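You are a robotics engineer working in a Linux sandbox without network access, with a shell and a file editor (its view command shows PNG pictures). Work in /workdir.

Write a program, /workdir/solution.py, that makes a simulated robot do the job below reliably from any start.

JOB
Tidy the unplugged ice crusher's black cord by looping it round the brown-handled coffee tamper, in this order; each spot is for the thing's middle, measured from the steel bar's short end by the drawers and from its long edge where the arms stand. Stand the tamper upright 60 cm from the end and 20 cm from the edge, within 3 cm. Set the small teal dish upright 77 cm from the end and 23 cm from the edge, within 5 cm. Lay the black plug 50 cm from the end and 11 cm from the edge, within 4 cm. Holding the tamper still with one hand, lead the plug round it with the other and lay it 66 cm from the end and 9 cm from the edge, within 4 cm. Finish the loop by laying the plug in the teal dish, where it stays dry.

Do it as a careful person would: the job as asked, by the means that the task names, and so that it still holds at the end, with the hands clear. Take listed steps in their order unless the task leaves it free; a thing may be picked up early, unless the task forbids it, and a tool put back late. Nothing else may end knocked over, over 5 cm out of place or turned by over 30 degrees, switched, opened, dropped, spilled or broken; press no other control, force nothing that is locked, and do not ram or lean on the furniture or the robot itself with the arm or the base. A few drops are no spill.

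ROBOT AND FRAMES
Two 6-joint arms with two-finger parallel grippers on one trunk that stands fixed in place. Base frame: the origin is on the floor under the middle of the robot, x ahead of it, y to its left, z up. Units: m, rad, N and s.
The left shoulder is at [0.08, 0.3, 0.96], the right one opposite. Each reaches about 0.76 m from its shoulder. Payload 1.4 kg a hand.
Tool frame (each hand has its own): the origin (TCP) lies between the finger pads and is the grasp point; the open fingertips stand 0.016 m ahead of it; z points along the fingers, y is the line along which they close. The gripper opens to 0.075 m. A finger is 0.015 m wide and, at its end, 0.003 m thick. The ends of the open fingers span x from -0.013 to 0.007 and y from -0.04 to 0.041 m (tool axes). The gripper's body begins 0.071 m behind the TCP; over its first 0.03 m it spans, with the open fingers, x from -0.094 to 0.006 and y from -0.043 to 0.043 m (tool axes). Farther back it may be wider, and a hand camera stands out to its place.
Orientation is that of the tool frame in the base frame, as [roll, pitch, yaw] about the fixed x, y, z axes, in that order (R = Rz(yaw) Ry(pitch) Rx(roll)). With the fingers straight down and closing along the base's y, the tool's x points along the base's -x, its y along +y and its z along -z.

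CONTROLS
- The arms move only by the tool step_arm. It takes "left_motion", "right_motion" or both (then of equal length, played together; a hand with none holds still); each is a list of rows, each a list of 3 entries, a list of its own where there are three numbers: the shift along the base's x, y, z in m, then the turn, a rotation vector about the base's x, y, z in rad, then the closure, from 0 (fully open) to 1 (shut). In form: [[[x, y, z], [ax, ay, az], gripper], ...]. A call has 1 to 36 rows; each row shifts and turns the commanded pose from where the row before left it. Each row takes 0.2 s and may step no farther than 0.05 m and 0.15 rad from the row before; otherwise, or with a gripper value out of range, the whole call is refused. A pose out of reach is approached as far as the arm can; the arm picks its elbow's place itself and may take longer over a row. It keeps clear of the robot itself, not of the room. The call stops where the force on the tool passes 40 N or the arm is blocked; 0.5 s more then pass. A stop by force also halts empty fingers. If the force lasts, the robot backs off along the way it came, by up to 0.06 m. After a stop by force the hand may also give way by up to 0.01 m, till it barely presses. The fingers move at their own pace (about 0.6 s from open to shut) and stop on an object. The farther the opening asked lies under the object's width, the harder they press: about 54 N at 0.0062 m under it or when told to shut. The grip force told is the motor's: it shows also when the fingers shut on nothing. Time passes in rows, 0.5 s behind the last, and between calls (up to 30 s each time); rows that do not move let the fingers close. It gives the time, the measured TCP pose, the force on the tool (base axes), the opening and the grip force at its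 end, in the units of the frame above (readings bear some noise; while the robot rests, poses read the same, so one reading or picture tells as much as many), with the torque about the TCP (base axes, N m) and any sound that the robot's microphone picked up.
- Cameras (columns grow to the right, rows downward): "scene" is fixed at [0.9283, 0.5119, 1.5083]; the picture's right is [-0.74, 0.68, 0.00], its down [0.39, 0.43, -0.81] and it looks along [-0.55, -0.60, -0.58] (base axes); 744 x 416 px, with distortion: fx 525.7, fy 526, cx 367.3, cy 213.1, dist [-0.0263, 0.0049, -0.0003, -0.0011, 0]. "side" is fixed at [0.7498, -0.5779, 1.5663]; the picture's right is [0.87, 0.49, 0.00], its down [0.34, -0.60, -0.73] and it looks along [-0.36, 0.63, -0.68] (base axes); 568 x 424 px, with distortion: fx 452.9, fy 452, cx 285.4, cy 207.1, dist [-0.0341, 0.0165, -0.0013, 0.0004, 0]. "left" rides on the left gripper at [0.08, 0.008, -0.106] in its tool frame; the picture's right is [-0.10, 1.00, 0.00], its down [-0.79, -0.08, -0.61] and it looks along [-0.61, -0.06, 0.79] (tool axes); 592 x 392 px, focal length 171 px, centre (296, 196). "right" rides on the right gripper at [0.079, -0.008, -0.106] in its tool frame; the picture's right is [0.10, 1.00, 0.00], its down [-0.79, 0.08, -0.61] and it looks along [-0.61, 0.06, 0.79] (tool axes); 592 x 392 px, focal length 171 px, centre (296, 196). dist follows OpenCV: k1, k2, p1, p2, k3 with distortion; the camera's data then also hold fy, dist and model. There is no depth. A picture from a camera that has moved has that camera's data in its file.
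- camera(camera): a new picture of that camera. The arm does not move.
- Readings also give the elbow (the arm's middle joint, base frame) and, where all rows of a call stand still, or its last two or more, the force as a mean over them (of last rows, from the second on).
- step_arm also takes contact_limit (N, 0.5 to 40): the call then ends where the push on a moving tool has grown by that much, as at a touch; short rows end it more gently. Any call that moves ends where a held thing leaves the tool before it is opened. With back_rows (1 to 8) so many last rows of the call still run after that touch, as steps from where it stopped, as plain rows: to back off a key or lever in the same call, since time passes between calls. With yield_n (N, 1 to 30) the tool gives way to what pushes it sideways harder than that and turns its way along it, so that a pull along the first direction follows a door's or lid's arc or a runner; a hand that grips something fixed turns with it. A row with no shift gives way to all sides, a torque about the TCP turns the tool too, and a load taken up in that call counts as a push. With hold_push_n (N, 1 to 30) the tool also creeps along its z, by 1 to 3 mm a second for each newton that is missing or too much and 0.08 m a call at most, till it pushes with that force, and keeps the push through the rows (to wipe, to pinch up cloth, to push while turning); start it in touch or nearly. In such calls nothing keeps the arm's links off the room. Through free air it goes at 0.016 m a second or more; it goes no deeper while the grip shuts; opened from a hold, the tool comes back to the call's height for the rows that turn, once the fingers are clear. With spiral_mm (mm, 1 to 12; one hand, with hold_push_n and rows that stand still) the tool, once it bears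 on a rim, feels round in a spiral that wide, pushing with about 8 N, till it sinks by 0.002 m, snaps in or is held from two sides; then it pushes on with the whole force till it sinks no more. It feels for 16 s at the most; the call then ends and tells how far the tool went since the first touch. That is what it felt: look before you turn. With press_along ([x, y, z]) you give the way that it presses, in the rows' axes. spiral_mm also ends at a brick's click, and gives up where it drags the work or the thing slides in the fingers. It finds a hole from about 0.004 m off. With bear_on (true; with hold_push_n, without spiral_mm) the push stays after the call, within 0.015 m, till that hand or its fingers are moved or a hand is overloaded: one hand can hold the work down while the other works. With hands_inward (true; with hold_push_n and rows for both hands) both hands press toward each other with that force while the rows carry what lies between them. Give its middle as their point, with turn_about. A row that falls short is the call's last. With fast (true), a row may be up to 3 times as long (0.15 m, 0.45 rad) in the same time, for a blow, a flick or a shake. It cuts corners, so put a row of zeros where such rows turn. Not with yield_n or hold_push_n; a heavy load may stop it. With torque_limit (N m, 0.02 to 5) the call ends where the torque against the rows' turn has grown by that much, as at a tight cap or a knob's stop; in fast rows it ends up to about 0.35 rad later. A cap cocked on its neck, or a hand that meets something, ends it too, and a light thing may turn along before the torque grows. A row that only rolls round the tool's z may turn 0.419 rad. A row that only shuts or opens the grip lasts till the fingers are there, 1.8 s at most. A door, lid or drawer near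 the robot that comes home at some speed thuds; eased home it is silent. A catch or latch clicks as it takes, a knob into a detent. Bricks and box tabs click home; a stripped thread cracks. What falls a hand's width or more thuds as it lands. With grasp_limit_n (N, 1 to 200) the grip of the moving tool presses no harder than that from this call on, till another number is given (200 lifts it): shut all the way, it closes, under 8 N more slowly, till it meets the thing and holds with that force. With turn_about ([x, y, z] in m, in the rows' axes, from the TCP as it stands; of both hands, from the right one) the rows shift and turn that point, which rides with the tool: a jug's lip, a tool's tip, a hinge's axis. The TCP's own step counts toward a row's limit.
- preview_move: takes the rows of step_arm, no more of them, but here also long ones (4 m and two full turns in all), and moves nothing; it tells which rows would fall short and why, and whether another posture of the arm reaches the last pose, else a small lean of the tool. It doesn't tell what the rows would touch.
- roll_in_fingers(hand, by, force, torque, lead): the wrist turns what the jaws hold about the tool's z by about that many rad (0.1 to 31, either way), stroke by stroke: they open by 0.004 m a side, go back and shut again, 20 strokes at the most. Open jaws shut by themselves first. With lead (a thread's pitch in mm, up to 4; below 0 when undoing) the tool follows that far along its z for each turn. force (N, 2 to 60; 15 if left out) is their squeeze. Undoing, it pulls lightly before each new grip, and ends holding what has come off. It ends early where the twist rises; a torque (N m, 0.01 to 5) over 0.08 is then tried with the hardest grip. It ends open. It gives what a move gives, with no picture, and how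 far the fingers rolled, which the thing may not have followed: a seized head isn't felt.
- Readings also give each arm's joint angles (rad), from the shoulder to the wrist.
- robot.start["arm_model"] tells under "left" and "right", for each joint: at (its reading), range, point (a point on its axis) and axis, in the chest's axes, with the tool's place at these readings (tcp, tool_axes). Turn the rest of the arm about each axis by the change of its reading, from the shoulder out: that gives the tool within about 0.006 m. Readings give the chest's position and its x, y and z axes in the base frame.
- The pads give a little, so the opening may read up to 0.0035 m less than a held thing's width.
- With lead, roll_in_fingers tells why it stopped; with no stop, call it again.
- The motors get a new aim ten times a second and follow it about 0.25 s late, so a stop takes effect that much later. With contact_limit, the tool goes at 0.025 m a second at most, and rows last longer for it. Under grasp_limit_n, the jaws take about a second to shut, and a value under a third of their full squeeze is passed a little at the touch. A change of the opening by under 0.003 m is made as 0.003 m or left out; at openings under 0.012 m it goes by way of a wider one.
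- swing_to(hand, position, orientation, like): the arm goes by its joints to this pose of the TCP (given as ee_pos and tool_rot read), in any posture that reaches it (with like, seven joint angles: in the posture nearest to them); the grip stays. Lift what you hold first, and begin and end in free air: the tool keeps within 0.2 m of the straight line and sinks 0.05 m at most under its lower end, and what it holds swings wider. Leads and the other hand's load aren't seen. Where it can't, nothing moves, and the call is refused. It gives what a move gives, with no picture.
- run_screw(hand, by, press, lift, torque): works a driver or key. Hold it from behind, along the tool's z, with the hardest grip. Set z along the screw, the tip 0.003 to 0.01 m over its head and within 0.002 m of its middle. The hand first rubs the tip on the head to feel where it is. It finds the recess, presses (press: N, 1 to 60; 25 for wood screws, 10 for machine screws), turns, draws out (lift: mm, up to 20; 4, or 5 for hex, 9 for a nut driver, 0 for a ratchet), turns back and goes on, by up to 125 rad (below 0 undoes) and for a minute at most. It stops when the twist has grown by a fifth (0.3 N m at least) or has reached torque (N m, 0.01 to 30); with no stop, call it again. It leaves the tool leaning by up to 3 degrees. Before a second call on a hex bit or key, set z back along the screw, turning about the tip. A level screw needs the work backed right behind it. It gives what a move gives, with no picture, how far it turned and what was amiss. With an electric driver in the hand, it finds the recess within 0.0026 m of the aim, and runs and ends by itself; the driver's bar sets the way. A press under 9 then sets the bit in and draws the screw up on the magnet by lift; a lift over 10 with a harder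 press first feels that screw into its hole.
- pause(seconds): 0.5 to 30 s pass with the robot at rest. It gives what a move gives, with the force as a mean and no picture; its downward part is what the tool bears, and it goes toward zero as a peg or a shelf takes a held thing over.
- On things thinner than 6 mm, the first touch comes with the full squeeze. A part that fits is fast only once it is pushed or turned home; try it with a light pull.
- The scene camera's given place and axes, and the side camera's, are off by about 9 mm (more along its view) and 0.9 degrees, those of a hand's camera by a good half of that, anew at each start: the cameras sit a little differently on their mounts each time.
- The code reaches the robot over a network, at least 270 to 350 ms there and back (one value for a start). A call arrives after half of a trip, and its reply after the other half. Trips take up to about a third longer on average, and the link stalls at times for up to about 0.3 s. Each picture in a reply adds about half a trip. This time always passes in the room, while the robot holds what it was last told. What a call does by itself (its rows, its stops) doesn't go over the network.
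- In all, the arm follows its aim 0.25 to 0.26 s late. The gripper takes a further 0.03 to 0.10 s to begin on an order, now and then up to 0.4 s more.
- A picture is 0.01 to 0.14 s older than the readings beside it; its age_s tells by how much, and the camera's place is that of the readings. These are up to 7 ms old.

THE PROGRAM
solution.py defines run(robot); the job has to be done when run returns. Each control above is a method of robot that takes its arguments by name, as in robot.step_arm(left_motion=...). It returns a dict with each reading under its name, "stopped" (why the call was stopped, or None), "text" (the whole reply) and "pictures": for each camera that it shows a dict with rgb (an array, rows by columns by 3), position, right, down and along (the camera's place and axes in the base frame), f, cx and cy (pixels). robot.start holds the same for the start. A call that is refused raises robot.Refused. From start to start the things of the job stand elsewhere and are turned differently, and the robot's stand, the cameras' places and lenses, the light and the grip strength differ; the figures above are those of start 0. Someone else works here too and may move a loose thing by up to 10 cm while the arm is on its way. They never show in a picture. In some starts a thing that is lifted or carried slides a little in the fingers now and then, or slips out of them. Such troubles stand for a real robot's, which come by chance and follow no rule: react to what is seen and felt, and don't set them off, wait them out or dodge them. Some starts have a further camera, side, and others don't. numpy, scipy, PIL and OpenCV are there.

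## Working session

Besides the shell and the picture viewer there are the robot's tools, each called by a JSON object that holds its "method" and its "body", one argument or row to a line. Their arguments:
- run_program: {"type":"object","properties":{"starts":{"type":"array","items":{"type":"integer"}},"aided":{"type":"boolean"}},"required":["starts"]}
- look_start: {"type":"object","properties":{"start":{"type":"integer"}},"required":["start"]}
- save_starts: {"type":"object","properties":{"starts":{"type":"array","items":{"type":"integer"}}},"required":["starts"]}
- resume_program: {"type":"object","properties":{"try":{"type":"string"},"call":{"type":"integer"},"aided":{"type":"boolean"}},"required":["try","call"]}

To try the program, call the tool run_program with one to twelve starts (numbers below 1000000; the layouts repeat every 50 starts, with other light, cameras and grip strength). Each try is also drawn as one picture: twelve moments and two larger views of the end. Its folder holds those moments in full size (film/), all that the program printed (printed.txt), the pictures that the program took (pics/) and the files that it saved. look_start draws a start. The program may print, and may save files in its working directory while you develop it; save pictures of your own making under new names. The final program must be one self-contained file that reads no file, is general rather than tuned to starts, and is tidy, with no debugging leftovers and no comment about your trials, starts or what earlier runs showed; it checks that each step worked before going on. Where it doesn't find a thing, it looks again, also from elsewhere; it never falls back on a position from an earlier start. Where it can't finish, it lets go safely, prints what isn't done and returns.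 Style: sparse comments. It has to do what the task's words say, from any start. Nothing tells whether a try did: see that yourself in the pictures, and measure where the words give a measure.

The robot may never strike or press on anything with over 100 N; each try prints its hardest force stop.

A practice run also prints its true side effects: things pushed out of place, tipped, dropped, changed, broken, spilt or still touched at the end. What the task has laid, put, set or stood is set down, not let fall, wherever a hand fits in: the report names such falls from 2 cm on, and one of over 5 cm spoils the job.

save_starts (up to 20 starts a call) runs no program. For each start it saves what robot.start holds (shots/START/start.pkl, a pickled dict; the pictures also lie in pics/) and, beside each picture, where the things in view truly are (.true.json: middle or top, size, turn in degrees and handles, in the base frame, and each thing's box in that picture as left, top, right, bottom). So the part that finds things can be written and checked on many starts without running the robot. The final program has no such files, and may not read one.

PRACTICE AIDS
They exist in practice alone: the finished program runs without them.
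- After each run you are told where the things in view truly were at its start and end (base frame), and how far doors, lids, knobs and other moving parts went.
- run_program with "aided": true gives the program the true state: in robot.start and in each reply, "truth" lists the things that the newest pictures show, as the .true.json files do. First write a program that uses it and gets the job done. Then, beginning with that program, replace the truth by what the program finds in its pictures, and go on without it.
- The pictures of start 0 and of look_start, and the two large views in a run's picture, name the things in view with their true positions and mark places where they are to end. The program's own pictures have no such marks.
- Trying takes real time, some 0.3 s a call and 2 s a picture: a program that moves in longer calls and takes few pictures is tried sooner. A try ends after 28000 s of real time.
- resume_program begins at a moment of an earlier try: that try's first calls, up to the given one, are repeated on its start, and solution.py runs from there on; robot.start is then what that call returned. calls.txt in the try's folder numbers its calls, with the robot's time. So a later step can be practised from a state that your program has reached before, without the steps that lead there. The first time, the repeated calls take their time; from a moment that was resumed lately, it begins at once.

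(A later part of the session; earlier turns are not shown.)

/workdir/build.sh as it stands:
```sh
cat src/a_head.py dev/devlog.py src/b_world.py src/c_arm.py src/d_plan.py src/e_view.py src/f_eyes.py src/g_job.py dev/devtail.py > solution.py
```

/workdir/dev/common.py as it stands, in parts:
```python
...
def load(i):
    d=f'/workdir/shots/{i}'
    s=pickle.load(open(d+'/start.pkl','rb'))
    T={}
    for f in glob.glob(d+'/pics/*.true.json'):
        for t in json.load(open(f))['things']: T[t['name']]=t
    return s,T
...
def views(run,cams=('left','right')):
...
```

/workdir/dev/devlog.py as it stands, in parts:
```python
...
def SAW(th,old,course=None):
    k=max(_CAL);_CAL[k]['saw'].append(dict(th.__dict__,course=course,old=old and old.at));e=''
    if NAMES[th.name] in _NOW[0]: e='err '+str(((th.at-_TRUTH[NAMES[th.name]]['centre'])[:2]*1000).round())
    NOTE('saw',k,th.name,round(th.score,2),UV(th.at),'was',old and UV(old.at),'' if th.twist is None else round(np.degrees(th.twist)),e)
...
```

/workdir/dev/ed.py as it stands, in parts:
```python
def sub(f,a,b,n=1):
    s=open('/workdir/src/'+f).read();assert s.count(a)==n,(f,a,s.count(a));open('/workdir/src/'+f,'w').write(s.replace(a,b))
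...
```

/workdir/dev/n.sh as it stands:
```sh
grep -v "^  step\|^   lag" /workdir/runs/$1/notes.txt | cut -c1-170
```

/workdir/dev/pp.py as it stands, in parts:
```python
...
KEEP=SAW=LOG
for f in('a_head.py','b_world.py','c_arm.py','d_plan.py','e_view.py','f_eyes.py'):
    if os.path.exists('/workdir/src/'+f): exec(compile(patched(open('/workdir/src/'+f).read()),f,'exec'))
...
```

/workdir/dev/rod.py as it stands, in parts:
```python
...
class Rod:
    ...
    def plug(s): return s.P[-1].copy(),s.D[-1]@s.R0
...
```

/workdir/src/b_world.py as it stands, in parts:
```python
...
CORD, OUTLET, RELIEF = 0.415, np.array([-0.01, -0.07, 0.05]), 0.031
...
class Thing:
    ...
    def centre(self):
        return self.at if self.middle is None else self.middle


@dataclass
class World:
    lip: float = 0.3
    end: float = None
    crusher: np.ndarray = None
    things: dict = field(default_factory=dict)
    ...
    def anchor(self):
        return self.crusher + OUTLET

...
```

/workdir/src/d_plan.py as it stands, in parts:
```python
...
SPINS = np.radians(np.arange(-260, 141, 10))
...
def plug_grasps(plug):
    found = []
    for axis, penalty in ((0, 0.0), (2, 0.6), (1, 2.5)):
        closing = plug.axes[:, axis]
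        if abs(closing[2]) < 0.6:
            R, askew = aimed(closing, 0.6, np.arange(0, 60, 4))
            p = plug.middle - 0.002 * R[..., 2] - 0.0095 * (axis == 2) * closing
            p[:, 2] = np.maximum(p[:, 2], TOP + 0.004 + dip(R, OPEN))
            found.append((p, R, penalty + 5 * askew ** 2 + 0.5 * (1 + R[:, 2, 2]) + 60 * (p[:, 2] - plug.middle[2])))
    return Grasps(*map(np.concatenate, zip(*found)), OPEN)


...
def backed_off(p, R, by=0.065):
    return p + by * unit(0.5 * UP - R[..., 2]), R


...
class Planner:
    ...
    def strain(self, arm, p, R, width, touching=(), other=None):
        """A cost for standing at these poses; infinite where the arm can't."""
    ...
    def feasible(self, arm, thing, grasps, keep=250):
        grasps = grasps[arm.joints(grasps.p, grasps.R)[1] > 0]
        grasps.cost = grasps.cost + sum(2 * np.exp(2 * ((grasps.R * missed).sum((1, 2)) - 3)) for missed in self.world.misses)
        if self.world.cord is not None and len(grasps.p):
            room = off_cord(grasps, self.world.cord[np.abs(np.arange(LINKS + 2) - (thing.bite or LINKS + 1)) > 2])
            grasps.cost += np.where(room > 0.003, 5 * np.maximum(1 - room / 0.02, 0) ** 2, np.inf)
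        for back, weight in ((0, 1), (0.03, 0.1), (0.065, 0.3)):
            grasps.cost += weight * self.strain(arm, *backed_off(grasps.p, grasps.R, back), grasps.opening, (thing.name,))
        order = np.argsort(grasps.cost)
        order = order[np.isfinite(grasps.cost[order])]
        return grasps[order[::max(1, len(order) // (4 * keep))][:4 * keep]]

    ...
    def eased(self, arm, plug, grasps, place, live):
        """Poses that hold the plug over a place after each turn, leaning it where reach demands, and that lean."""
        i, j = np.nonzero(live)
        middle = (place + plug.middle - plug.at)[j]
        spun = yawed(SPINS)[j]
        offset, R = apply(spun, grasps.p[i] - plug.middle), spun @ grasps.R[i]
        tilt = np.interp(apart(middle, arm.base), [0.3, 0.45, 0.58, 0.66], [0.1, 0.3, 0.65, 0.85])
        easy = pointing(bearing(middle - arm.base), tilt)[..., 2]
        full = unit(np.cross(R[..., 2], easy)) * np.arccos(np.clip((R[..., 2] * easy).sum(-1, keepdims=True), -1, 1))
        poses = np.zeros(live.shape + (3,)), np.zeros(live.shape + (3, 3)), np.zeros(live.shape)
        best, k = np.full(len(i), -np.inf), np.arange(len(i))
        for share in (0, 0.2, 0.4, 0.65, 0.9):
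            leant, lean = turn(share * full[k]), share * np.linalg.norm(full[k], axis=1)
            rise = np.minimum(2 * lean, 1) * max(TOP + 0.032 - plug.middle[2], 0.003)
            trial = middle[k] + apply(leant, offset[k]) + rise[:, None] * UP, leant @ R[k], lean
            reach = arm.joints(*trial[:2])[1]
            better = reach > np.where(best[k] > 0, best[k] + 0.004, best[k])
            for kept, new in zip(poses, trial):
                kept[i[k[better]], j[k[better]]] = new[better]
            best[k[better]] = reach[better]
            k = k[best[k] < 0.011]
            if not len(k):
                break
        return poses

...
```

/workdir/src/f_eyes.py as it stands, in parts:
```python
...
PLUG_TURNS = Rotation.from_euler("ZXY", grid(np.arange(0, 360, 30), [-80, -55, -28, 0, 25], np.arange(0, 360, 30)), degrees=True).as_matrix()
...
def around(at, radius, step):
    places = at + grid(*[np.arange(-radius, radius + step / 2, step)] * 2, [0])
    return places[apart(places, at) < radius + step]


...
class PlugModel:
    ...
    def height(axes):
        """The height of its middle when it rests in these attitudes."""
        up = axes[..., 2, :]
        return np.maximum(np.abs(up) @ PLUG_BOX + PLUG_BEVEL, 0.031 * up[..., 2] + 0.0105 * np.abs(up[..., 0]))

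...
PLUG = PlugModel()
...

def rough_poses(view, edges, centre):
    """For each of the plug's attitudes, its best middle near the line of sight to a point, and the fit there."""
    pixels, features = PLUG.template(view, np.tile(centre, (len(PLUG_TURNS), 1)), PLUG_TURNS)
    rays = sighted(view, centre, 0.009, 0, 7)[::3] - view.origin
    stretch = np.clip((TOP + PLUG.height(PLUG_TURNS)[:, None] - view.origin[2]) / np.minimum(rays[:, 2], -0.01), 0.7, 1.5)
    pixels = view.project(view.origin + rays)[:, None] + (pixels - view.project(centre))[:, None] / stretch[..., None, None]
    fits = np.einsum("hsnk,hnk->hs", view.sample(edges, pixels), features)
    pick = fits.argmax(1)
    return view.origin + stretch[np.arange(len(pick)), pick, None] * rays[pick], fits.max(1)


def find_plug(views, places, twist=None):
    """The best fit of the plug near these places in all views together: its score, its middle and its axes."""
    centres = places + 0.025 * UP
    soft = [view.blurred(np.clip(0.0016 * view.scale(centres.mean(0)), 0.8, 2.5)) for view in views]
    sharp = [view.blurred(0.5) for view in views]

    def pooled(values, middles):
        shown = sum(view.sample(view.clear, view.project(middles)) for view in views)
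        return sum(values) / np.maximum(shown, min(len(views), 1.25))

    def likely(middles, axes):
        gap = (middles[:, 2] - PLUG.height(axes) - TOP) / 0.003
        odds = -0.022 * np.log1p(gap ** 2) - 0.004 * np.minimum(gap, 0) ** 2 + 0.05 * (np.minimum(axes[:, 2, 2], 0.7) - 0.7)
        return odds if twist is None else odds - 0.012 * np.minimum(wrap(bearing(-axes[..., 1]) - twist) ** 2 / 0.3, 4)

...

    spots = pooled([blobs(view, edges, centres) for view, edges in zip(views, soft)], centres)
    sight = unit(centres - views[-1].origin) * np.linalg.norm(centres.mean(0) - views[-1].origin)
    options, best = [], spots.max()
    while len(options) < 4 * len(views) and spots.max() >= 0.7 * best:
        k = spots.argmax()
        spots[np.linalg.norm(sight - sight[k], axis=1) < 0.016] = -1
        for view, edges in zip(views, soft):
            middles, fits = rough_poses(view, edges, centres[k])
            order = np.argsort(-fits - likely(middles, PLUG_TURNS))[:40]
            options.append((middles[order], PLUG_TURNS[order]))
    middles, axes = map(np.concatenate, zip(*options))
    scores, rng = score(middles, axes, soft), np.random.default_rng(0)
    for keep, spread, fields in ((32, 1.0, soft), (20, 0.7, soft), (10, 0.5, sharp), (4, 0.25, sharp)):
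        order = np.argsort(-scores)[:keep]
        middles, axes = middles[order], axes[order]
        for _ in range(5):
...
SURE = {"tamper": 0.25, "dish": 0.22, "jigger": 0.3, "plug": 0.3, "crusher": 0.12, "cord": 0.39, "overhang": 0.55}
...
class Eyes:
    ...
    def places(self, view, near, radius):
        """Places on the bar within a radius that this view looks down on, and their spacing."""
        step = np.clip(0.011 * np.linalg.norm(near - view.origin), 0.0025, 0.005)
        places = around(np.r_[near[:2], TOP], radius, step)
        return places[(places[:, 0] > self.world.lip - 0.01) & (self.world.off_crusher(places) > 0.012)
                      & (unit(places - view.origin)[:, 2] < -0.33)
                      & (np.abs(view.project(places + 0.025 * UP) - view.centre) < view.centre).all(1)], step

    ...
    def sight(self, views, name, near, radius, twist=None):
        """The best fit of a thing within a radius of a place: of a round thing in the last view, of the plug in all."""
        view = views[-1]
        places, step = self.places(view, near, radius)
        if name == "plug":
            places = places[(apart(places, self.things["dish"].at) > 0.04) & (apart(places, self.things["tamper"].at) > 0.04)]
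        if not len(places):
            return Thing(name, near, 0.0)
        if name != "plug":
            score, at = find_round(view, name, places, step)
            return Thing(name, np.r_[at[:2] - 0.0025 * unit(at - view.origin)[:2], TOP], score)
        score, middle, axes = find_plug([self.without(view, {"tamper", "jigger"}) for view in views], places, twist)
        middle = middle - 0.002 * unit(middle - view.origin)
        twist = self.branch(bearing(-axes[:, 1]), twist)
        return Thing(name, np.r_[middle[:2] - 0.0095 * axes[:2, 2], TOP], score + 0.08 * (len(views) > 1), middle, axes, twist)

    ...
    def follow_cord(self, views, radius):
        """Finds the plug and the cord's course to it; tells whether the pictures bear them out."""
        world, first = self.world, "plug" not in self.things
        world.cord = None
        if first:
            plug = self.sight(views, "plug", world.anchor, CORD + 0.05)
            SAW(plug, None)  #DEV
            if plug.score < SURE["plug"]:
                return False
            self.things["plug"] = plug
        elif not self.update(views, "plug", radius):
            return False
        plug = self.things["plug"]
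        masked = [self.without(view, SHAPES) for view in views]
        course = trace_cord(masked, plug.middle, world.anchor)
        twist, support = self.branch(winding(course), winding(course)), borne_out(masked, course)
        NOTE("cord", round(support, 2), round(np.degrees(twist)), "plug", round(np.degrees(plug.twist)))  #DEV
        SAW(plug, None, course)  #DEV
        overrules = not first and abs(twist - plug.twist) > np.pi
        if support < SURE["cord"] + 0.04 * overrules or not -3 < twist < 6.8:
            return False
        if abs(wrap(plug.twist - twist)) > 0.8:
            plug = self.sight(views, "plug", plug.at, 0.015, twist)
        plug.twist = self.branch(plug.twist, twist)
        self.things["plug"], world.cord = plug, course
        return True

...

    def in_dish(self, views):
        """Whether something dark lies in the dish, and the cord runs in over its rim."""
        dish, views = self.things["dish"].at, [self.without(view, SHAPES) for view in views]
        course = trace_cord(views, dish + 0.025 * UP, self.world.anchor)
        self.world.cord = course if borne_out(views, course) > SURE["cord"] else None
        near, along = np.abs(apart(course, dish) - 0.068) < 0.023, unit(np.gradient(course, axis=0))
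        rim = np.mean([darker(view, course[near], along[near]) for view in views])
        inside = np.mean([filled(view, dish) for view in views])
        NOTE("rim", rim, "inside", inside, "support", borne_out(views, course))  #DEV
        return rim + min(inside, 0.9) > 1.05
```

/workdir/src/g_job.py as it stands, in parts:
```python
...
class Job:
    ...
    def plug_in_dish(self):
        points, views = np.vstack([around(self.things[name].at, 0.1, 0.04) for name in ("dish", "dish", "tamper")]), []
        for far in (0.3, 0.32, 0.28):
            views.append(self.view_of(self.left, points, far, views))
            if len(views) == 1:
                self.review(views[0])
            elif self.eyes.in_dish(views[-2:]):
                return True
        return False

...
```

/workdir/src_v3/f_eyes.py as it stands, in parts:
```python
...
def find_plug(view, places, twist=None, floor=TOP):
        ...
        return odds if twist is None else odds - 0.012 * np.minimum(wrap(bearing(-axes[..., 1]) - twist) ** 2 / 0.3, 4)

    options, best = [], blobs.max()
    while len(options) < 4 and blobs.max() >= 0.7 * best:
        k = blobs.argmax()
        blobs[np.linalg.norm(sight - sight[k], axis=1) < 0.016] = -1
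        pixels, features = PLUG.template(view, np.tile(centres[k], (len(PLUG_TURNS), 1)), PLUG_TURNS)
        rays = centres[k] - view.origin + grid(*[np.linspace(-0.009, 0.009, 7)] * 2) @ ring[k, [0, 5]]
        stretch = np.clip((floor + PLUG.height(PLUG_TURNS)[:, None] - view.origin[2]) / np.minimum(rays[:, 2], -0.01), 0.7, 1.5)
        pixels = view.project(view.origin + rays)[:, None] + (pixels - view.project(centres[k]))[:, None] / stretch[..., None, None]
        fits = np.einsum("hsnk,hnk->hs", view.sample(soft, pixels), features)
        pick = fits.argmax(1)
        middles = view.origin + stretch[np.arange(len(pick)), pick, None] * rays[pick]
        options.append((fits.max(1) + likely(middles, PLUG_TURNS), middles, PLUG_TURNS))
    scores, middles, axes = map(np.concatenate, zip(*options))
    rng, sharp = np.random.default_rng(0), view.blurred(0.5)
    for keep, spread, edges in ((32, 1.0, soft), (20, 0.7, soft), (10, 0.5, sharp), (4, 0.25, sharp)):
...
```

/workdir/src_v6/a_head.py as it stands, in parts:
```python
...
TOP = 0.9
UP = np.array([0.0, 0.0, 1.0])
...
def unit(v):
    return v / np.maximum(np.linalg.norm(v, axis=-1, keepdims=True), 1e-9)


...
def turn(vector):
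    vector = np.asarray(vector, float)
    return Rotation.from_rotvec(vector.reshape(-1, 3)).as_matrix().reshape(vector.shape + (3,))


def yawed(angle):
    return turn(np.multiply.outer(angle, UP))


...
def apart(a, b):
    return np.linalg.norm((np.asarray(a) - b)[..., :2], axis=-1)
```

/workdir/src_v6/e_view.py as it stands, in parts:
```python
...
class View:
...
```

View /workdir/view/m.png

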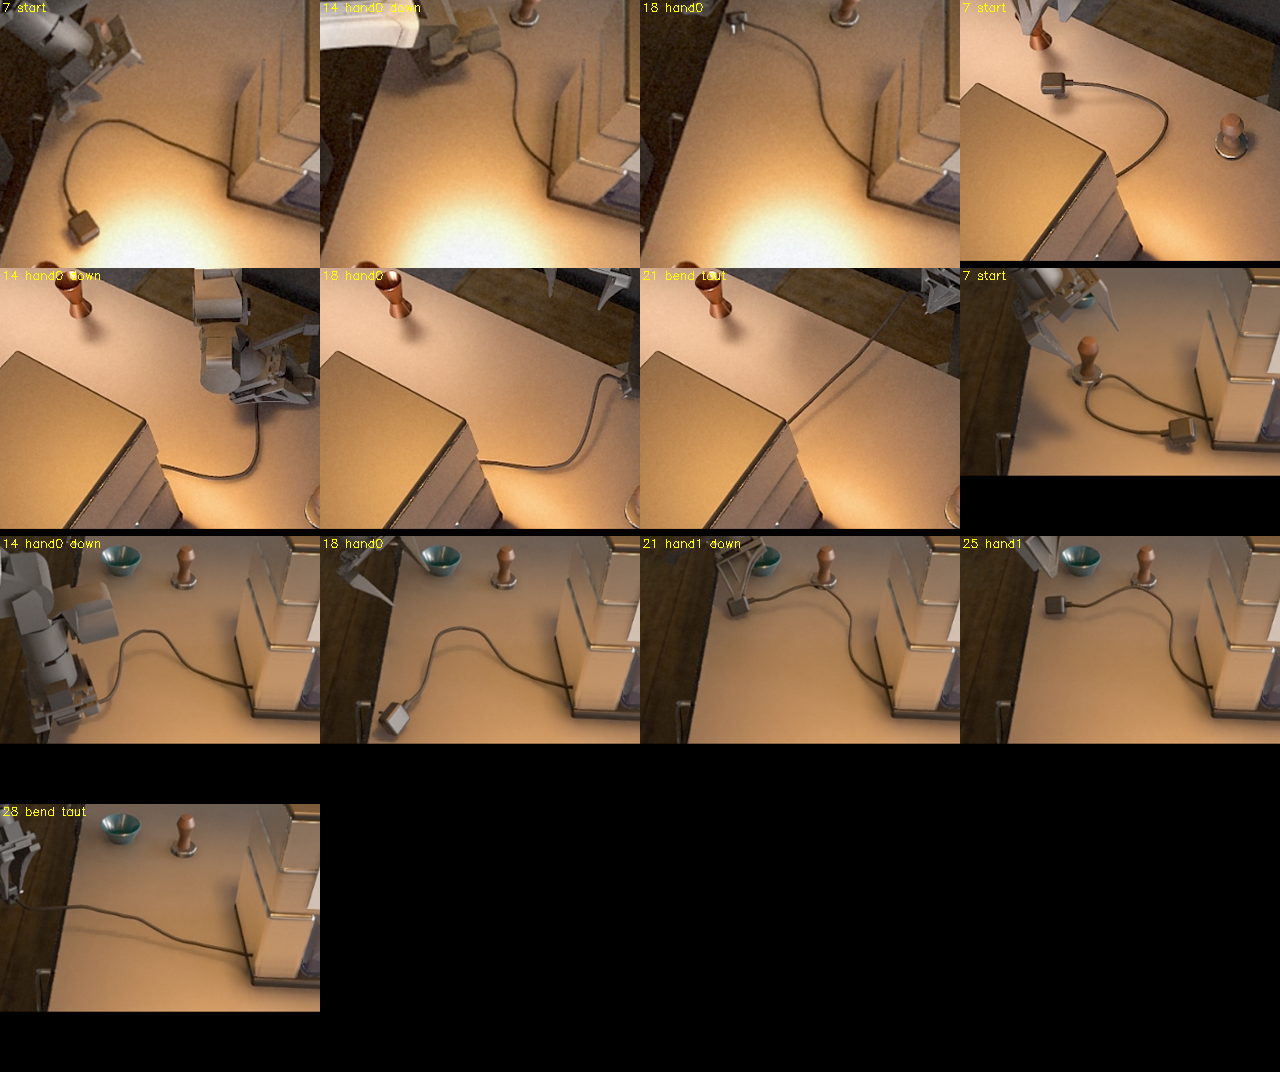

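```bash
cd /workdir; cp -r src src_v7; cat dev/ed.py; cat dev/rs.py; python3 - <<'E'
import sys; sys.path.insert(0,'dev')
from ed import *
sub('b_world.py','''        return self.at if self.middle is None else self.middle
''','''        return self.at if self.middle is None else self.middle

    @property
    def righting(self):
        """The turn that brings the plug's sleeve down if it points upward, so that the cord stays low."""
        sleeve = -UP if self.bite else -self.axes[:, 1]
        return 1.4 * max(np.arcsin(sleeve[2]) - 0.2, 0) * unit(np.cross(UP, sleeve))
''')
sub('d_plan.py','spun = yawed(SPINS)[j]\n','spun = (yawed(SPINS) @ turn(plug.righting))[j]\n')
sub('d_plan.py','rise = np.minimum(2 * lean, 1) * max(','rise = np.minimum(2 * (lean + np.linalg.norm(plug.righting)), 1) * max(')
E
sh build.sh; ls runs/035_start233/state*; python3 dev/rs.py 035_start233 bend "job.make_bight();TAG('tamper');job.stand('tamper');job.stand('dish');TAG('S3');job.lay_first();job.check(job.right);TAG('S4');job.lead_round();job.check(job.left);TAG('S5');job.lay_in_dish()"
```

```text
def sub(f,a,b,n=1):
    s=open('/workdir/src/'+f).read();assert s.count(a)==n,(f,a,s.count(a));open('/workdir/src/'+f,'w').write(s.replace(a,b))
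def cut(f,a,b,new):
    s=open('/workdir/src/'+f).read();i=s.index(a);j=s.index(b,i) if b else len(s);open('/workdir/src/'+f,'w').write(s[:i]+new+s[j:])
# rs.py RUN TAG CODE: prepare a resume
import sys,glob,json
f=sorted(glob.glob(f'/workdir/runs/*{sys.argv[1]}/state_{sys.argv[2]}_*.pkl'))[int(sys.argv[4]) if len(sys.argv)>4 else -1];json.dump(dict(state=f,code=sys.argv[3]),open('/workdir/dev/resume.json','w'));print(f)
runs/035_start233/state_S3_151.pkl
runs/035_start233/state_S4_187.pkl
runs/035_start233/state_S5_230.pkl
runs/035_start233/state_bend_74.pkl
runs/035_start233/state_hand0_34.pkl
runs/035_start233/state_park_16.pkl
/workdir/runs/035_start233/state_bend_74.pkl
```

{"method": "resume_program", "body": {
  "try": "035_start233",
  "call": 74,
  "aided": true
}}

```text
start 233: the program ran to its end; ended at 460 s after 178 calls; force stops 0; side effects: none; picture: runs/036_start233/film.png
truly, at the start (base frame, m): coffee tamper middle [0.461, 0.027, 0.944], turned 164.0 degrees; steel bar top top [0.78, 0.45, 0.9], turned -90.0 degrees; olive dish middle [0.544, 0.268, 0.918], turned 9.0 degrees; ice crusher plug middle [0.529, -0.307, 0.921], turned -132.0 degrees; copper jigger middle [0.5, -0.4, 0.943], turned 90.0 degrees; ice crusher cord middle [0.571, -0.16, 0.914]; spoon drawer middle [0.623, -0.4, 0.722], slid to 0.0 (shut 0.0, open 0.46); ice maker flap middle [0.391, 0.665, 0.671], turned to -0.0 degrees (shut 0.0, open 95.0)
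truly, at the end (base frame, m): coffee tamper middle [0.608, -0.087, 0.944], turned 132.0 degrees; steel bar top top [0.78, 0.45, 0.9], turned -90.0 degrees; olive dish middle [0.638, 0.092, 0.918], turned 13.0 degrees; ice crusher plug middle [0.659, 0.068, 0.945], turned -58.0 degrees; copper jigger middle [0.5, -0.4, 0.943], turned 90.0 degrees; ice crusher cord middle [0.609, -0.095, 0.922]; lid middle [0.515, 0.238, 0.711], turned -92.0 degrees; lid middle [0.512, 0.121, 0.711], turned -93.0 degrees; ice crusher middle [0.845, -0.1, 1.06], turned 90.0 degrees; crushed ice bin middle [0.889, -0.1, 0.973], turned 90.0 degrees; ice crusher hopper drawer middle [0.877, -0.1, 1.161], slid to 0.0 (shut 0.0, open 0.17)
truly, parts that move: spoon drawer slides from 0 (shut) to 460 (open) mm: 0 at the start, 0 to 0 on the way, 0 at the end; ice maker flap turns from 0 (shut) to 95 (open) degrees: -0 at the start, -0 to -0 on the way, -0 at the end; ice crusher hopper drawer slides from 0 (shut) to 170 (open) mm: 0 at the start, 0 to 0 on the way, 0 at the end
bend [ 87 595] th -95 true [ 87 604  16]
arch [209 588] 46
S3 [ 97 506] th -94 true [ 95 514  18]
S4 [ 84 662] th -103 true [ 85 669  20]
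S5 [229 779] th -111 true [254 761  45] tamper [203 606] dish [233 785]
```

```bash
cd /workdir; sh dev/n.sh 036_start233 | sed -n '/== S5/,$p'; S=320 python3 dev/sc.py 036_start233:S4,S5; cp view/m.png view/a.png; BARE=1 S=320 R=.09 python3 dev/zc.py 036_start233:S5; python3 -c "
import cv2,numpy as np
a,b=cv2.imread('view/a.png'),cv2.imread('view/m.png');cv2.imwrite('view/m.png',np.vstack([a,b]))"
```

```text
== S5 call 151
twists [-103. -103.  -93. -113. -113.] lean [0. 0. 0. 0. 0.] 3.801
plan plug left 3.801 tilt 44.0 y [0.241 0.961 0.134]
saw 36 plug 0.46 [ 84 661] was [ 84 662] -101 err [ 0. -2.]
saw 39 tamper 0.41 [200 596] was [208 598]  err [-1. -4.]
saw 39 dish 0.38 [229 777] was [226 781]  err [-2. -2.]
rim 0.89 inside 1.173 support 0.527
S5 [229 779] th -111 true [254 761  45] tamper [203 606] dish [233 785]
wrap 243.0 0.039
```

View /workdir/view/m.png

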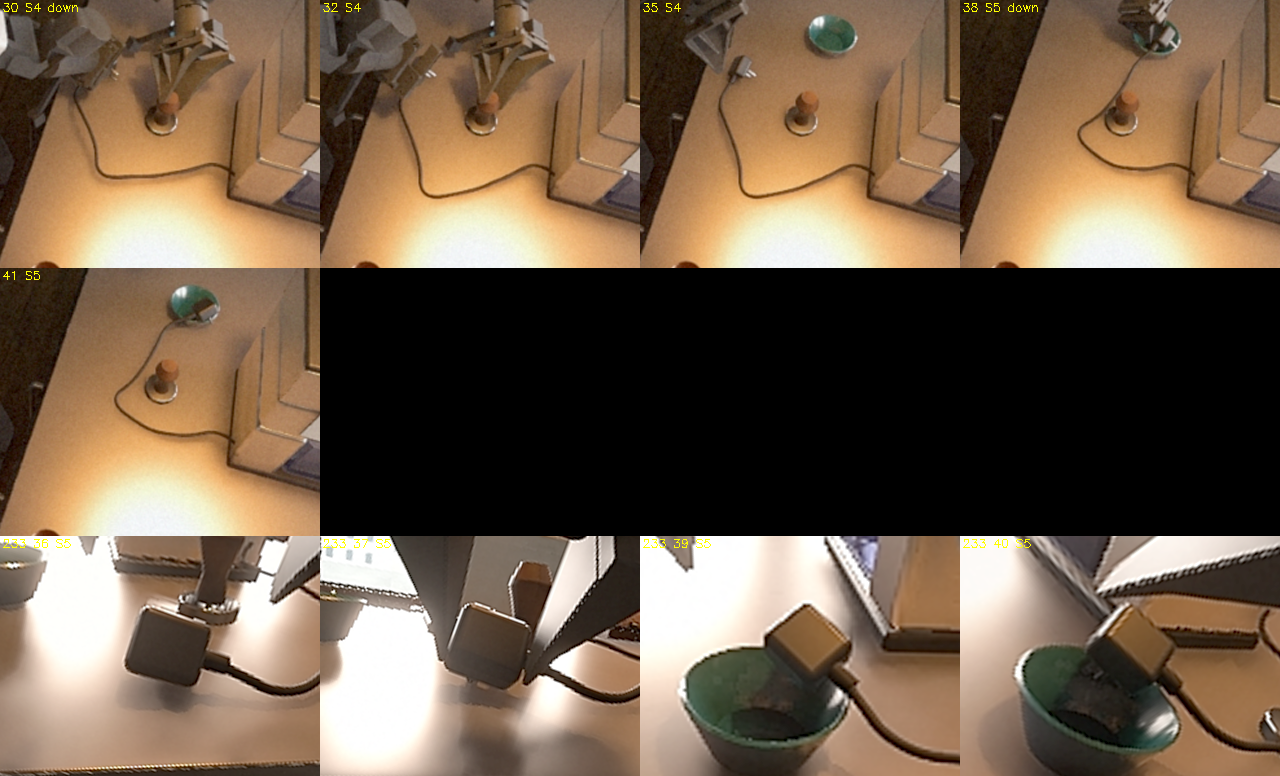

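```bash
cd /workdir; sed -n '/== S5/,$p' runs/036_start233/notes.txt | cut -c1-150 | head -40; cat > dev/s20.py <<'E'
# plug against dish at the end
from pp import *
for run in sorted(sum((glob.glob(f'/workdir/runs/{a}*') for a in sys.argv[1:]),[])):
    try: L=pickle.load(open(run+'/log.pkl','rb'))
    except Exception: continue
    out=[]
    for e in L:
        T={t['name']:t for t in e[1].get('truth') or []}
        if e[0].startswith('S5') and 'ice crusher plug' in T and 'olive dish' in T and 'scene' in e[1]['pictures']:
            p=T['ice crusher plug'];d=(np.array(p['centre'])-np.r_[T['olive dish']['centre'][:2],TOP])*1000;out.append(f"{e[0]} {d.round().astype(int)} t{p.get('tilt',0)}")
    if out: print(run[-12:],' | '.join(out))
E
cd dev; python3 s20.py 02 03
```

```text
== S5 call 151
twists [-103. -103.  -93. -113. -113.] lean [0. 0. 0. 0. 0.] 3.801
plan plug left 3.801 tilt 44.0 y [0.241 0.961 0.134]
  step left 6 t 422.2 [0.4443, -0.0289, 0.9998] F [5.3, -4.4, 1.4] w 0.075 0.1 
saw 36 plug 0.46 [ 84 661] was [ 84 662] -101 err [ 0. -2.]
  step left 3 t 425.0 [0.4443, -0.0287, 0.9997] F [3.3, -4.5, 0.9] w 0.075 0.2 
  step left 4 t 426.6 [0.459, -0.0329, 0.9788] F [0.4, -2.3, 3.0] w 0.075 0.0 
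  step left 4 t 428.3 [0.4763, -0.0343, 0.9494] F [-3.4, 2.5, 1.5] w 0.075 0.1 
  step left 1 t 429.3 [0.4791, -0.0355, 0.9467] F [-2.4, 1.0, 3.6] w 0.075 0.1 
  step left 1 t 430.4 [0.4788, -0.0357, 0.9462] F [-2.1, 0.6, 3.6] w 0.075 0.0 
  step left 3 t 432.0 [0.4782, -0.0352, 0.9428] F [-2.6, 3.3, 1.6] w 0.04 49.8 
  step left 2 t 433.9 [0.4694, -0.0259, 0.945] F [-3.7, 3.5, -1.9] w 0.04 49.7 
  step left 5 t 435.7 [0.4884, -0.0223, 0.9817] F [3.6, -3.8, 1.3] w 0.04 49.6 
   lag [-0.001 -0.002 -0.006]
  step left 5 t 437.5 [0.5224, 0.025, 0.9833] F [-3.6, 2.9, -1.5] w 0.039 47.8 
   lag [-0.001 -0.    -0.004]
  step left 5 t 439.4 [0.5669, 0.0632, 0.9852] F [4.7, -3.0, 2.6] w 0.039 48.2 
   lag [-0.002 -0.003 -0.003]
  step left 5 t 441.2 [0.6102, 0.0838, 0.9854] F [-0.5, 0.3, 0.3] w 0.039 48.0 
   lag [-0.003 -0.002 -0.004]
  step left 2 t 442.4 [0.6214, 0.0872, 0.9707] F [0.9, -1.6, 0.6] w 0.039 47.9 
   lag [-0.002 -0.003 -0.004]
  step left 1 t 443.5 [0.6239, 0.0888, 0.9684] F [6.4, -3.0, 1.9] w 0.039 48.5 
  step left 2 t 444.7 [0.6265, 0.0887, 0.9668] F [6.4, -3.6, 2.9] w 0.039 48.0 
  step left 2 t 446.0 [0.6265, 0.0888, 0.9661] F [6.6, -3.2, 3.9] w 0.039 48.1 
  step left 3 t 448.1 [0.6265, 0.0908, 0.9648] F [3.7, -2.6, 2.2] w 0.063 0.1 
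  step left 7 t 450.3 [0.5926, 0.1027, 1.0267] F [-2.9, 1.8, -3.7] w 0.063 0.0 
  step left 3 t 452.0 [0.5926, 0.1033, 1.0302] F [7.0, -2.4, 1.5] w 0.075 0.1 
  step left 4 t 453.7 [0.5465, 0.0925, 1.0733] F [-2.0, 0.9, -0.4] w 0.075 0.1 
saw 39 tamper 0.41 [200 596] was [208 598]  err [-1. -4.]
saw 39 dish 0.38 [229 777] was [226 781]  err [-2. -2.]
  step left 7 t 456.7 [0.5991, 0.1856, 1.0619] F [7.1, -3.5, 2.2] w 0.075 0.1 
rim 0.89 inside 1.173 support 0.527
S5 [229 779] th -111 true [254 761  45] tamper [203 606] dish [233 785]
wrap 243.0 0.039
s/020_start1 S5 down [ 1 -3 23] t60 | S5 [  1 -10  20] t46
/020_start13 S5 down [ 5 -5 40] t90 | S5 [  9 -16  34] t46
/020_start31 S5 down [ 1 -5 21] t44 | S5 [-1 -9 20] t45
/021_start10 S5 down [ 1 -4 35] t88 | S5 [-5  2 27] t90
/021_start17 S5 down [ 1 -2 35] t6 | S5 [ 4 -9 25] t4
/021_start20 S5 down [ 1 -4 30] t43 | S5 [ -2 -10  23] t31
/021_start74 S5 down [ 4 -6 40] t22 | S5 [ 4 -6 27] t14
/021_start81 S5 down [ 2 -4 20] t43 | S5 [ -1 -10  20] t43
/022_start96 S5 down [ 6 -4 29] t46 | S5 [ -1 -10  20] t47
023_start110 S5 down [ 3  1 36] t89 | S5 [-1  0 25] t69
024_start107 S5 down [ -1 -14  45] t56 | S5 [  0 -15  34] t36
024_start108 S5 down [-2 -1 46] t27 | S5 [ 5 -3 32] t44
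026_start151 S5 down [ 1 -1 33] t89 | S5 [-6  3 25] t68 | S5 down [-6  3 25] t68
026_start152 S5 down [13 -2 47] t45 | S5 [  6 -18  35] t48 | S5 down [  6 -15  37] t42 | S5 down [ 3 -3 53] t60 | S5 [-8 -3 27] t15
026_start157 S5 down [ 0  3 35] t91 | S5 [-3 -2 24] t59
026_start170 S5 down [ -97 -116   21] t50 | S5 [ -97 -116   21] t50 | S5 down [ 9  1 39] t53 | S5 [ 4 -7 28] t6
027_start155 S5 down [-146 -113   16] t45 | S5 [-146 -113   16] t45 | S5 [-146 -113   16] t45 | S5 down [-139  -92   16] t45 | S5 [-139  -92   16] t45 | S5 [-139  -92   16] t45 | S5 down [-1  1 25] t47 | S5 [-2 -4 20] t45
027_start177 S5 down [  1 -11  45] t36 | S5 [ 9 -7 31] t14
027_start196 S5 down [-12   4  34] t90 | S5 [-12   0  25] t77
028_start206 S5 down [-5 -7 37] t89 | S5 [-7  3 24] t61
028_start208 S5 down [ 0 -7 36] t92 | S5 [-9 -1 24] t59
028_start209 S5 down [-1 -2 28] t71 | S5 [-11  -1  24] t59
028_start211 S5 down [-5  5 38] t92 | S5 [-8 -1 27] t89
028_start214 S5 down [ 2 -3 42] t23 | S5 [10 -4 27] t12
028_start215 S5 down [-5  5 34] t4 | S5 [-2  0 25] t3
028_start218 S5 down [ 0 -2 33] t74 | S5 [-3  1 25] t70
028_start219 S5 down [-1 -3 35] t77 | S5 [-7  1 24] t59
028_start221 S5 down [ 1 -7 44] t28 | S5 [ -4 -12  35] t20
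028_start222 S5 down [-2 -3 33] t69 | S5 [-3 -1 26] t83
029_start258 S5 down [-5 -4 36] t82 | S5 [-3 -1 28] t84
029_start265 S5 down [-1  2 35] t12 | S5 [ 5 -7 26] t4
029_start268 S5 down [ 2  3 34] t65 | S5 [ 0  1 27] t89
030_start203 S5 down [16  4 43] t102 | S5 [ 8  0 28] t90
031_start254 S5 down [ 3  5 41] t105 | S5 [ 2 -1 30] t96
031_start295 S5 down [-4  2 33] t71 | S5 [-2  2 26] t90
031_start296 S5 down [10 -8 37] t77 | S5 [ 9 -2 28] t90 | S5 [ 9 -2 28] t90
032_start223 S5 down [ 8 -1 33] t43 | S5 [  1 -11  22] t37
032_start224 S5 down [ 0 -2 33] t71 | S5 [-2  0 25] t71
032_start225 S5 down [ 8  0 37] t44 | S5 [-5 -8 21] t41
032_start226 S5 down [-10   7  26] t81 | S5 [-9  4 26] t90
032_start228 S5 down [12 -8 49] t49 | S5 [  7 -11  30] t22
032_start230 S5 down [10  7 50] t43 | S5 [-2  7 24] t66
034_start231 S5 down [ 6 -9 43] t155 | S5 [  5 -12  32] t102
034_start232 S5 down [ 8  0 39] t56 | S5 [-2 -2 27] t44
034_start235 S5 down [-10  16  39] t69 | S5 [-5  7 26] t90
034_start237 S5 down [ 7 15 35] t18 | S5 [ 9  1 26] t4
034_start238 S5 down [ 0  6 31] t63 | S5 [-9  2 24] t62
035_start233 S5 down [-2  0 25] t46 | S5 [-1 -3 20] t45
035_start234 S5 down [-2  9 32] t53 | S5 [-7 -4 25] t56
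035_start236 S5 down [ 6 -7 27] t52 | S5 [-3 -7 27] t42
036_start233 S5 down [ 18 -13  41] t57 | S5 [ 21 -24  45] t32
```

```bash
cd /workdir; python3 - <<'E'
import sys; sys.path.insert(0,'dev')
from ed import *
sub('f_eyes.py','def rough_poses(view, edges, centre):','def rough_poses(view, edges, centre, floor):')
sub('f_eyes.py','np.clip((TOP + PLUG.height(PLUG_TURNS)','np.clip((floor + PLUG.height(PLUG_TURNS)')
sub('f_eyes.py','rough_poses(view, edges, centres[k])','rough_poses(view, edges, centres[k], floor)')
sub('f_eyes.py','def find_plug(views, places, twist=None):','def find_plug(views, places, twist=None, play=0.003):')
sub('f_eyes.py','    centres = places + 0.025 * UP\n','    centres, floor = places + 0.025 * UP, places[0, 2]\n')
sub('f_eyes.py','PLUG.height(axes) - TOP) / 0.003','PLUG.height(axes) - floor) / play')
E
cat > dev/s21.py <<'E'
# plug fit in the dish
from pp import *
for run in sorted(sum((glob.glob(f'/workdir/runs/{a}*') for a in sys.argv[1:]),[])):
    L=pickle.load(open(run+'/log.pkl','rb'));C=pickle.load(open(run+'/cal.pkl','rb'))
    d=[k for k,e in enumerate(L) if e[0]=='S5 down']
    if not d: continue
    ks=[k for k in sorted(C) if k>d[-1]][:2];V=[]
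    for k in ks:
        p=next(iter(L[k][1]['pictures'].values()));v=C[k];w=View(dict(p,position=v['origin'],right=v['axes'][0],down=v['axes'][1],along=v['axes'][2]));w.clear=np.unpackbits(v['clear']).reshape(392,592).astype(np.float32);V.append(w)
    T={t['name']:t for e in L for t in e[1].get('truth') or []};dish=[s for k in ks for s in C[k]['saw'] if s['name']=='dish'][-1]['at']
    true=(np.array(T['ice crusher plug']['centre'])-np.r_[T['olive dish']['centre'][:2],TOP])*1000
    s,m,a=find_plug(V,around(dish,.045,.003)+.015*UP,-2.0,.012);at=m-.0095*a[:,2]
    print(run[-7:],round(s,2),((at-dish)*1000).round().astype(int),'true',true.round().astype(int),round(1000*apart(at,dish)))
E
cd dev; OMP_NUM_THREADS=1 python3 s21.py 028 029 03
```

```text
tart206 0.22 [ 5 -1 25] true [-7  3 24] 5
tart208 0.18 [-3 -3 31] true [-9 -1 24] 4
tart209 0.2 [11 -2 17] true [-11  -1  24] 11
tart211 0.22 [-5 -8 37] true [-8 -1 27] 9
tart214 0.25 [23 -8 28] true [10 -4 27] 25
tart215 0.19 [11 -2 33] true [-2  0 25] 11
tart218 0.28 [ 4  0 35] true [-3  1 25] 4
tart219 0.22 [-5  2 38] true [-7  1 24] 6
tart221 0.23 [  0 -12  35] true [ -4 -12  35] 12
tart222 0.24 [ 2  0 37] true [-3 -1 26] 2
tart258 0.17 [-23   0  31] true [-3 -1 28] 23
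tart265 0.19 [-13   1  38] true [ 5 -7 26] 13
tart268 0.17 [ 2  0 31] true [ 0  1 27] 2
tart203 0.17 [-28  -9  36] true [ 8  0 28] 30
tart254 0.16 [ 4 -5 36] true [ 2 -1 30] 6
tart295 0.17 [-31  30  34] true [-2  2 26] 43
tart296 0.15 [-11  -1  36] true [ 9 -2 28] 11
tart223 0.18 [11 10 36] true [  1 -11  22] 15
tart224 0.2 [19  1 24] true [-2  0 25] 19
tart225 0.17 [14 14 26] true [-5 -8 21] 19
tart226 0.22 [-1 -2 36] true [-9  4 26] 2
tart228 0.29 [ 11 -12  28] true [  7 -11  30] 16
tart230 0.19 [ 3 13 29] true [-2  7 24] 13
tart231 0.17 [-8  7 34] true [  5 -12  32] 11
tart232 0.21 [17 16 24] true [-2 -2 27] 24
tart235 0.25 [ 1  5 37] true [-5  7 26] 5
tart237 0.18 [-27   7  31] true [ 9  1 26] 28
tart238 0.21 [-5  2 30] true [-9  2 24] 6
tart233 0.16 [ 2 15 31] true [-1 -3 20] 15
tart234 0.25 [-8  1 40] true [-7 -4 25] 8
tart236 0.17 [ -7 -12  33] true [-3 -7 27] 14
tart233 0.27 [ 23 -26  44] true [ 21 -24  45] 35
```

```bash
cd /workdir; python3 - <<'E'
import sys; sys.path.insert(0,'dev')
from ed import *
sub('f_eyes.py','def find_plug(views, places, twist=None, play=0.003):','def find_plug(views, places, twist=None):')
sub('f_eyes.py','PLUG.height(axes) - floor) / play','PLUG.height(axes) - floor) / (0.012 if floor > TOP else 0.003)')
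sub('f_eyes.py','places = around(np.r_[near[:2], TOP], radius, step)','places = around(near, radius, step)')
sub('f_eyes.py','''        if name == "plug":
            places = places[(apart''','''        if name == "plug" and near[2] <= TOP:
            places = places[(apart''')
sub('f_eyes.py','''        return Thing(name, np.r_[middle[:2] - 0.0095 * axes[:2, 2], TOP], score + 0.08 * (len(views) > 1), middle, axes, twist)''',
'''        foot = max(middle[2] - PLUG.height(axes), TOP) if near[2] > TOP else TOP
        return Thing(name, np.r_[middle[:2] - 0.0095 * axes[:2, 2], foot], score + 0.08 * (len(views) > 1), middle, axes, twist)''')
sub('f_eyes.py','self.sight(views, "plug", world.anchor, CORD + 0.05)','self.sight(views, "plug", np.r_[world.anchor[:2], TOP], CORD + 0.05)')
sub('f_eyes.py','''    def in_dish(self, views):''','''    def on_rim(self, views):
        """Whether the plug sits on the dish's rim; if so, it is noted there."""
        dish = self.things["dish"].at
        plug = self.sight(views, "plug", dish + 0.015 * UP, 0.045, -2.0)
        SAW(plug, None)  #DEV
        if plug.score < SURE["plug"] or apart(plug.at, dish) + 2 * max(plug.middle[2] - TOP - 0.036, 0) < 0.034:
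            return False
        self.things["plug"] = plug
        return True

    def in_dish(self, views):''')
sub('g_job.py','''            elif self.eyes.in_dish(views[-2:]):''','''            elif self.eyes.on_rim(views[-2:]):
                break
            elif self.eyes.in_dish(views[-2:]):''')
sub('d_plan.py','''        for back, weight in ((0, 1), (0.03, 0.1), (0.065, 0.3)):
            grasps.cost += weight * self.strain(arm, *backed_off(grasps.p, grasps.R, back), grasps.opening, (thing.name,))''',
'''        touching = (thing.name, "dish") if thing.at[2] > TOP else (thing.name,)
        for back, weight in ((0, 1), (0.03, 0.1), (0.065, 0.3)):
            grasps.cost += weight * self.strain(arm, *backed_off(grasps.p, grasps.R, back), grasps.opening, touching)''')
sub('d_plan.py','''    for axis, penalty in ((0, 0.0), (2, 0.6), (1, 2.5)):''','''    for axis, short, penalty in ((0, 0.002, 0.0), (2, 0.002, 0.6), (1, 0.016, 2.0)):''')
sub('d_plan.py','p = plug.middle - 0.002 * R[..., 2] - 0.0095','p = plug.middle - short * R[..., 2] - 0.0095')
E
grep -n "\.at\b" src/f_eyes.py | grep -n "sight\|update" | cut -c1-160; sh build.sh; tail -3 runs/036_start233/calls.txt; ls runs/036_start233/*.pkl; head -3 runs/036_start233/calls.txt
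```

```text
3:364:        found = self.sight(views, name, old.at, 0.035, old.twist)
5:367:            found = max(found, self.sight(views, name, old.at, radius, old.twist), key=lambda thing: thing.score)
7:424:            plug = self.sight(views, "plug", plug.at, 0.015, twist)
250 456.7 s step_arm
251 457.0 s camera
252 459.2 s camera
runs/036_start233/cal.pkl
runs/036_start233/log.pkl
runs/036_start233/state_S3_79.pkl
runs/036_start233/state_S4_112.pkl
runs/036_start233/state_S5_151.pkl
runs/036_start233/state_bend_0.pkl
1 1.5 s step_arm
2 3.0 s step_arm
3 4.8 s step_arm
```

```bash
cd /workdir; python3 dev/rs.py 036_start233 S5 "job.rig.note(job.rig.robot.start);job.things.pop('plug');job.world.cord=None;job.lay_in_dish()"
```

```text
/workdir/runs/036_start233/state_S5_151.pkl
```

{"method": "resume_program", "body": {
  "try": "036_start233",
  "call": 250,
  "aided": true
}}

```text
start 233: the program ran to its end; ended at 489 s after 14 calls; force stops 0; side effects: none; picture: runs/037_start233/film.png
truly, at the start (base frame, m): coffee tamper middle [0.461, 0.027, 0.944], turned 164.0 degrees; steel bar top top [0.78, 0.45, 0.9], turned -90.0 degrees; olive dish middle [0.544, 0.268, 0.918], turned 9.0 degrees; ice crusher plug middle [0.529, -0.307, 0.921], turned -132.0 degrees; copper jigger middle [0.5, -0.4, 0.943], turned 90.0 degrees; ice crusher cord middle [0.571, -0.16, 0.914]; spoon drawer middle [0.623, -0.4, 0.722], slid to 0.0 (shut 0.0, open 0.46); ice maker flap middle [0.391, 0.665, 0.671], turned to -0.0 degrees (shut 0.0, open 95.0)
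truly, at the end (base frame, m): coffee tamper middle [0.608, -0.09, 0.944], turned 132.0 degrees; steel bar top top [0.78, 0.45, 0.9], turned -90.0 degrees; olive dish middle [0.634, 0.093, 0.918], turned 17.0 degrees; ice crusher plug middle [0.451, -0.162, 0.92], turned -6.0 degrees; ice crusher cord middle [0.59, -0.238, 0.918]; ice crusher middle [0.845, -0.1, 1.06], turned 90.0 degrees; copper jigger middle [0.5, -0.4, 0.943], turned 90.0 degrees; ice crusher hopper drawer middle [0.877, -0.1, 1.161], slid to 0.0 (shut 0.0, open 0.17); crushed ice bin middle [0.889, -0.1, 0.973], turned 90.0 degrees; lid middle [0.512, 0.121, 0.711], turned -93.0 degrees
truly, parts that move: spoon drawer slides from 0 (shut) to 460 (open) mm: 0 at the start, 0 to 0 on the way, 0 at the end; ice maker flap turns from 0 (shut) to 95 (open) degrees: -0 at the start, -0 to -0 on the way, -0 at the end; ice crusher hopper drawer slides from 0 (shut) to 170 (open) mm: 0 at the start, 0 to 0 on the way, 0 at the end
Stopped: the left hand can't move the plug
S5 [255 531] th -101 true [ 46 531  20] tamper [203 603] dish [229 786]
```

```bash
cd /workdir; cut -c1-170 runs/037_start233/notes.txt | head -40; ls runs/037_start233/film
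```

```text
  step left 7 t 460.9 [0.5498, 0.1007, 1.0744] F [-9.2, 2.5, -6.1] w 0.075 0.1 
saw 1 tamper 0.41 [202 595] was [208 598]  err [ 1. -2.]
saw 1 dish 0.47 [225 779] was [226 781]  err [-2. -1.]
  step left 7 t 463.9 [0.5958, 0.1798, 1.0603] F [-1.6, 1.0, -1.2] w 0.075 0.0 
saw 2 plug 0.25 [263 783] was None -97 err [219. 258.]
rim 0.25 inside 0.319 support 0.29
  step left 8 t 469.7 [0.5272, 0.0022, 1.0526] F [-10.0, 8.4, -6.8] w 0.075 0.0 
saw 3 plug 0.23 [253 770] was None -119 err [209. 245.]
rim 0.25 inside 0.299 support 0.233
S5 true [ 46 531  20] tamper [203 603] dish [229 786]
  step left 6 t 475.7 [0.5442, -0.0526, 1.0744] F [-2.7, 1.4, -0.1] w 0.075 0.0 
  step left 6 t 478.4 [0.4079, -0.1942, 1.0599] F [3.8, -5.1, 2.5] w 0.075 0.1 
  step left 7 t 481.2 [0.5906, -0.0708, 1.0795] F [-11.6, 8.7, -5.5] w 0.075 0.0 
saw 7 plug 0.34 [245 532] was None 74 err [201.   7.]
cord 0.4 -68 plug 74
saw 7 plug 0.34 [245 532] was None 74 err [201.   7.]
S5 [255 531] th -101 true [ 46 531  20] tamper [203 603] dish [229 786]
wrap 21.0 0.079
way fails
way fails
way fails
way fails
00_140s.png
01_160s.png
02_181s.png
03_215s.png
04_240s.png
05_266s.png
06_296s.png
07_331s.png
08_372s.png
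09_440s.png
10_473s.png
11_489s.png
```

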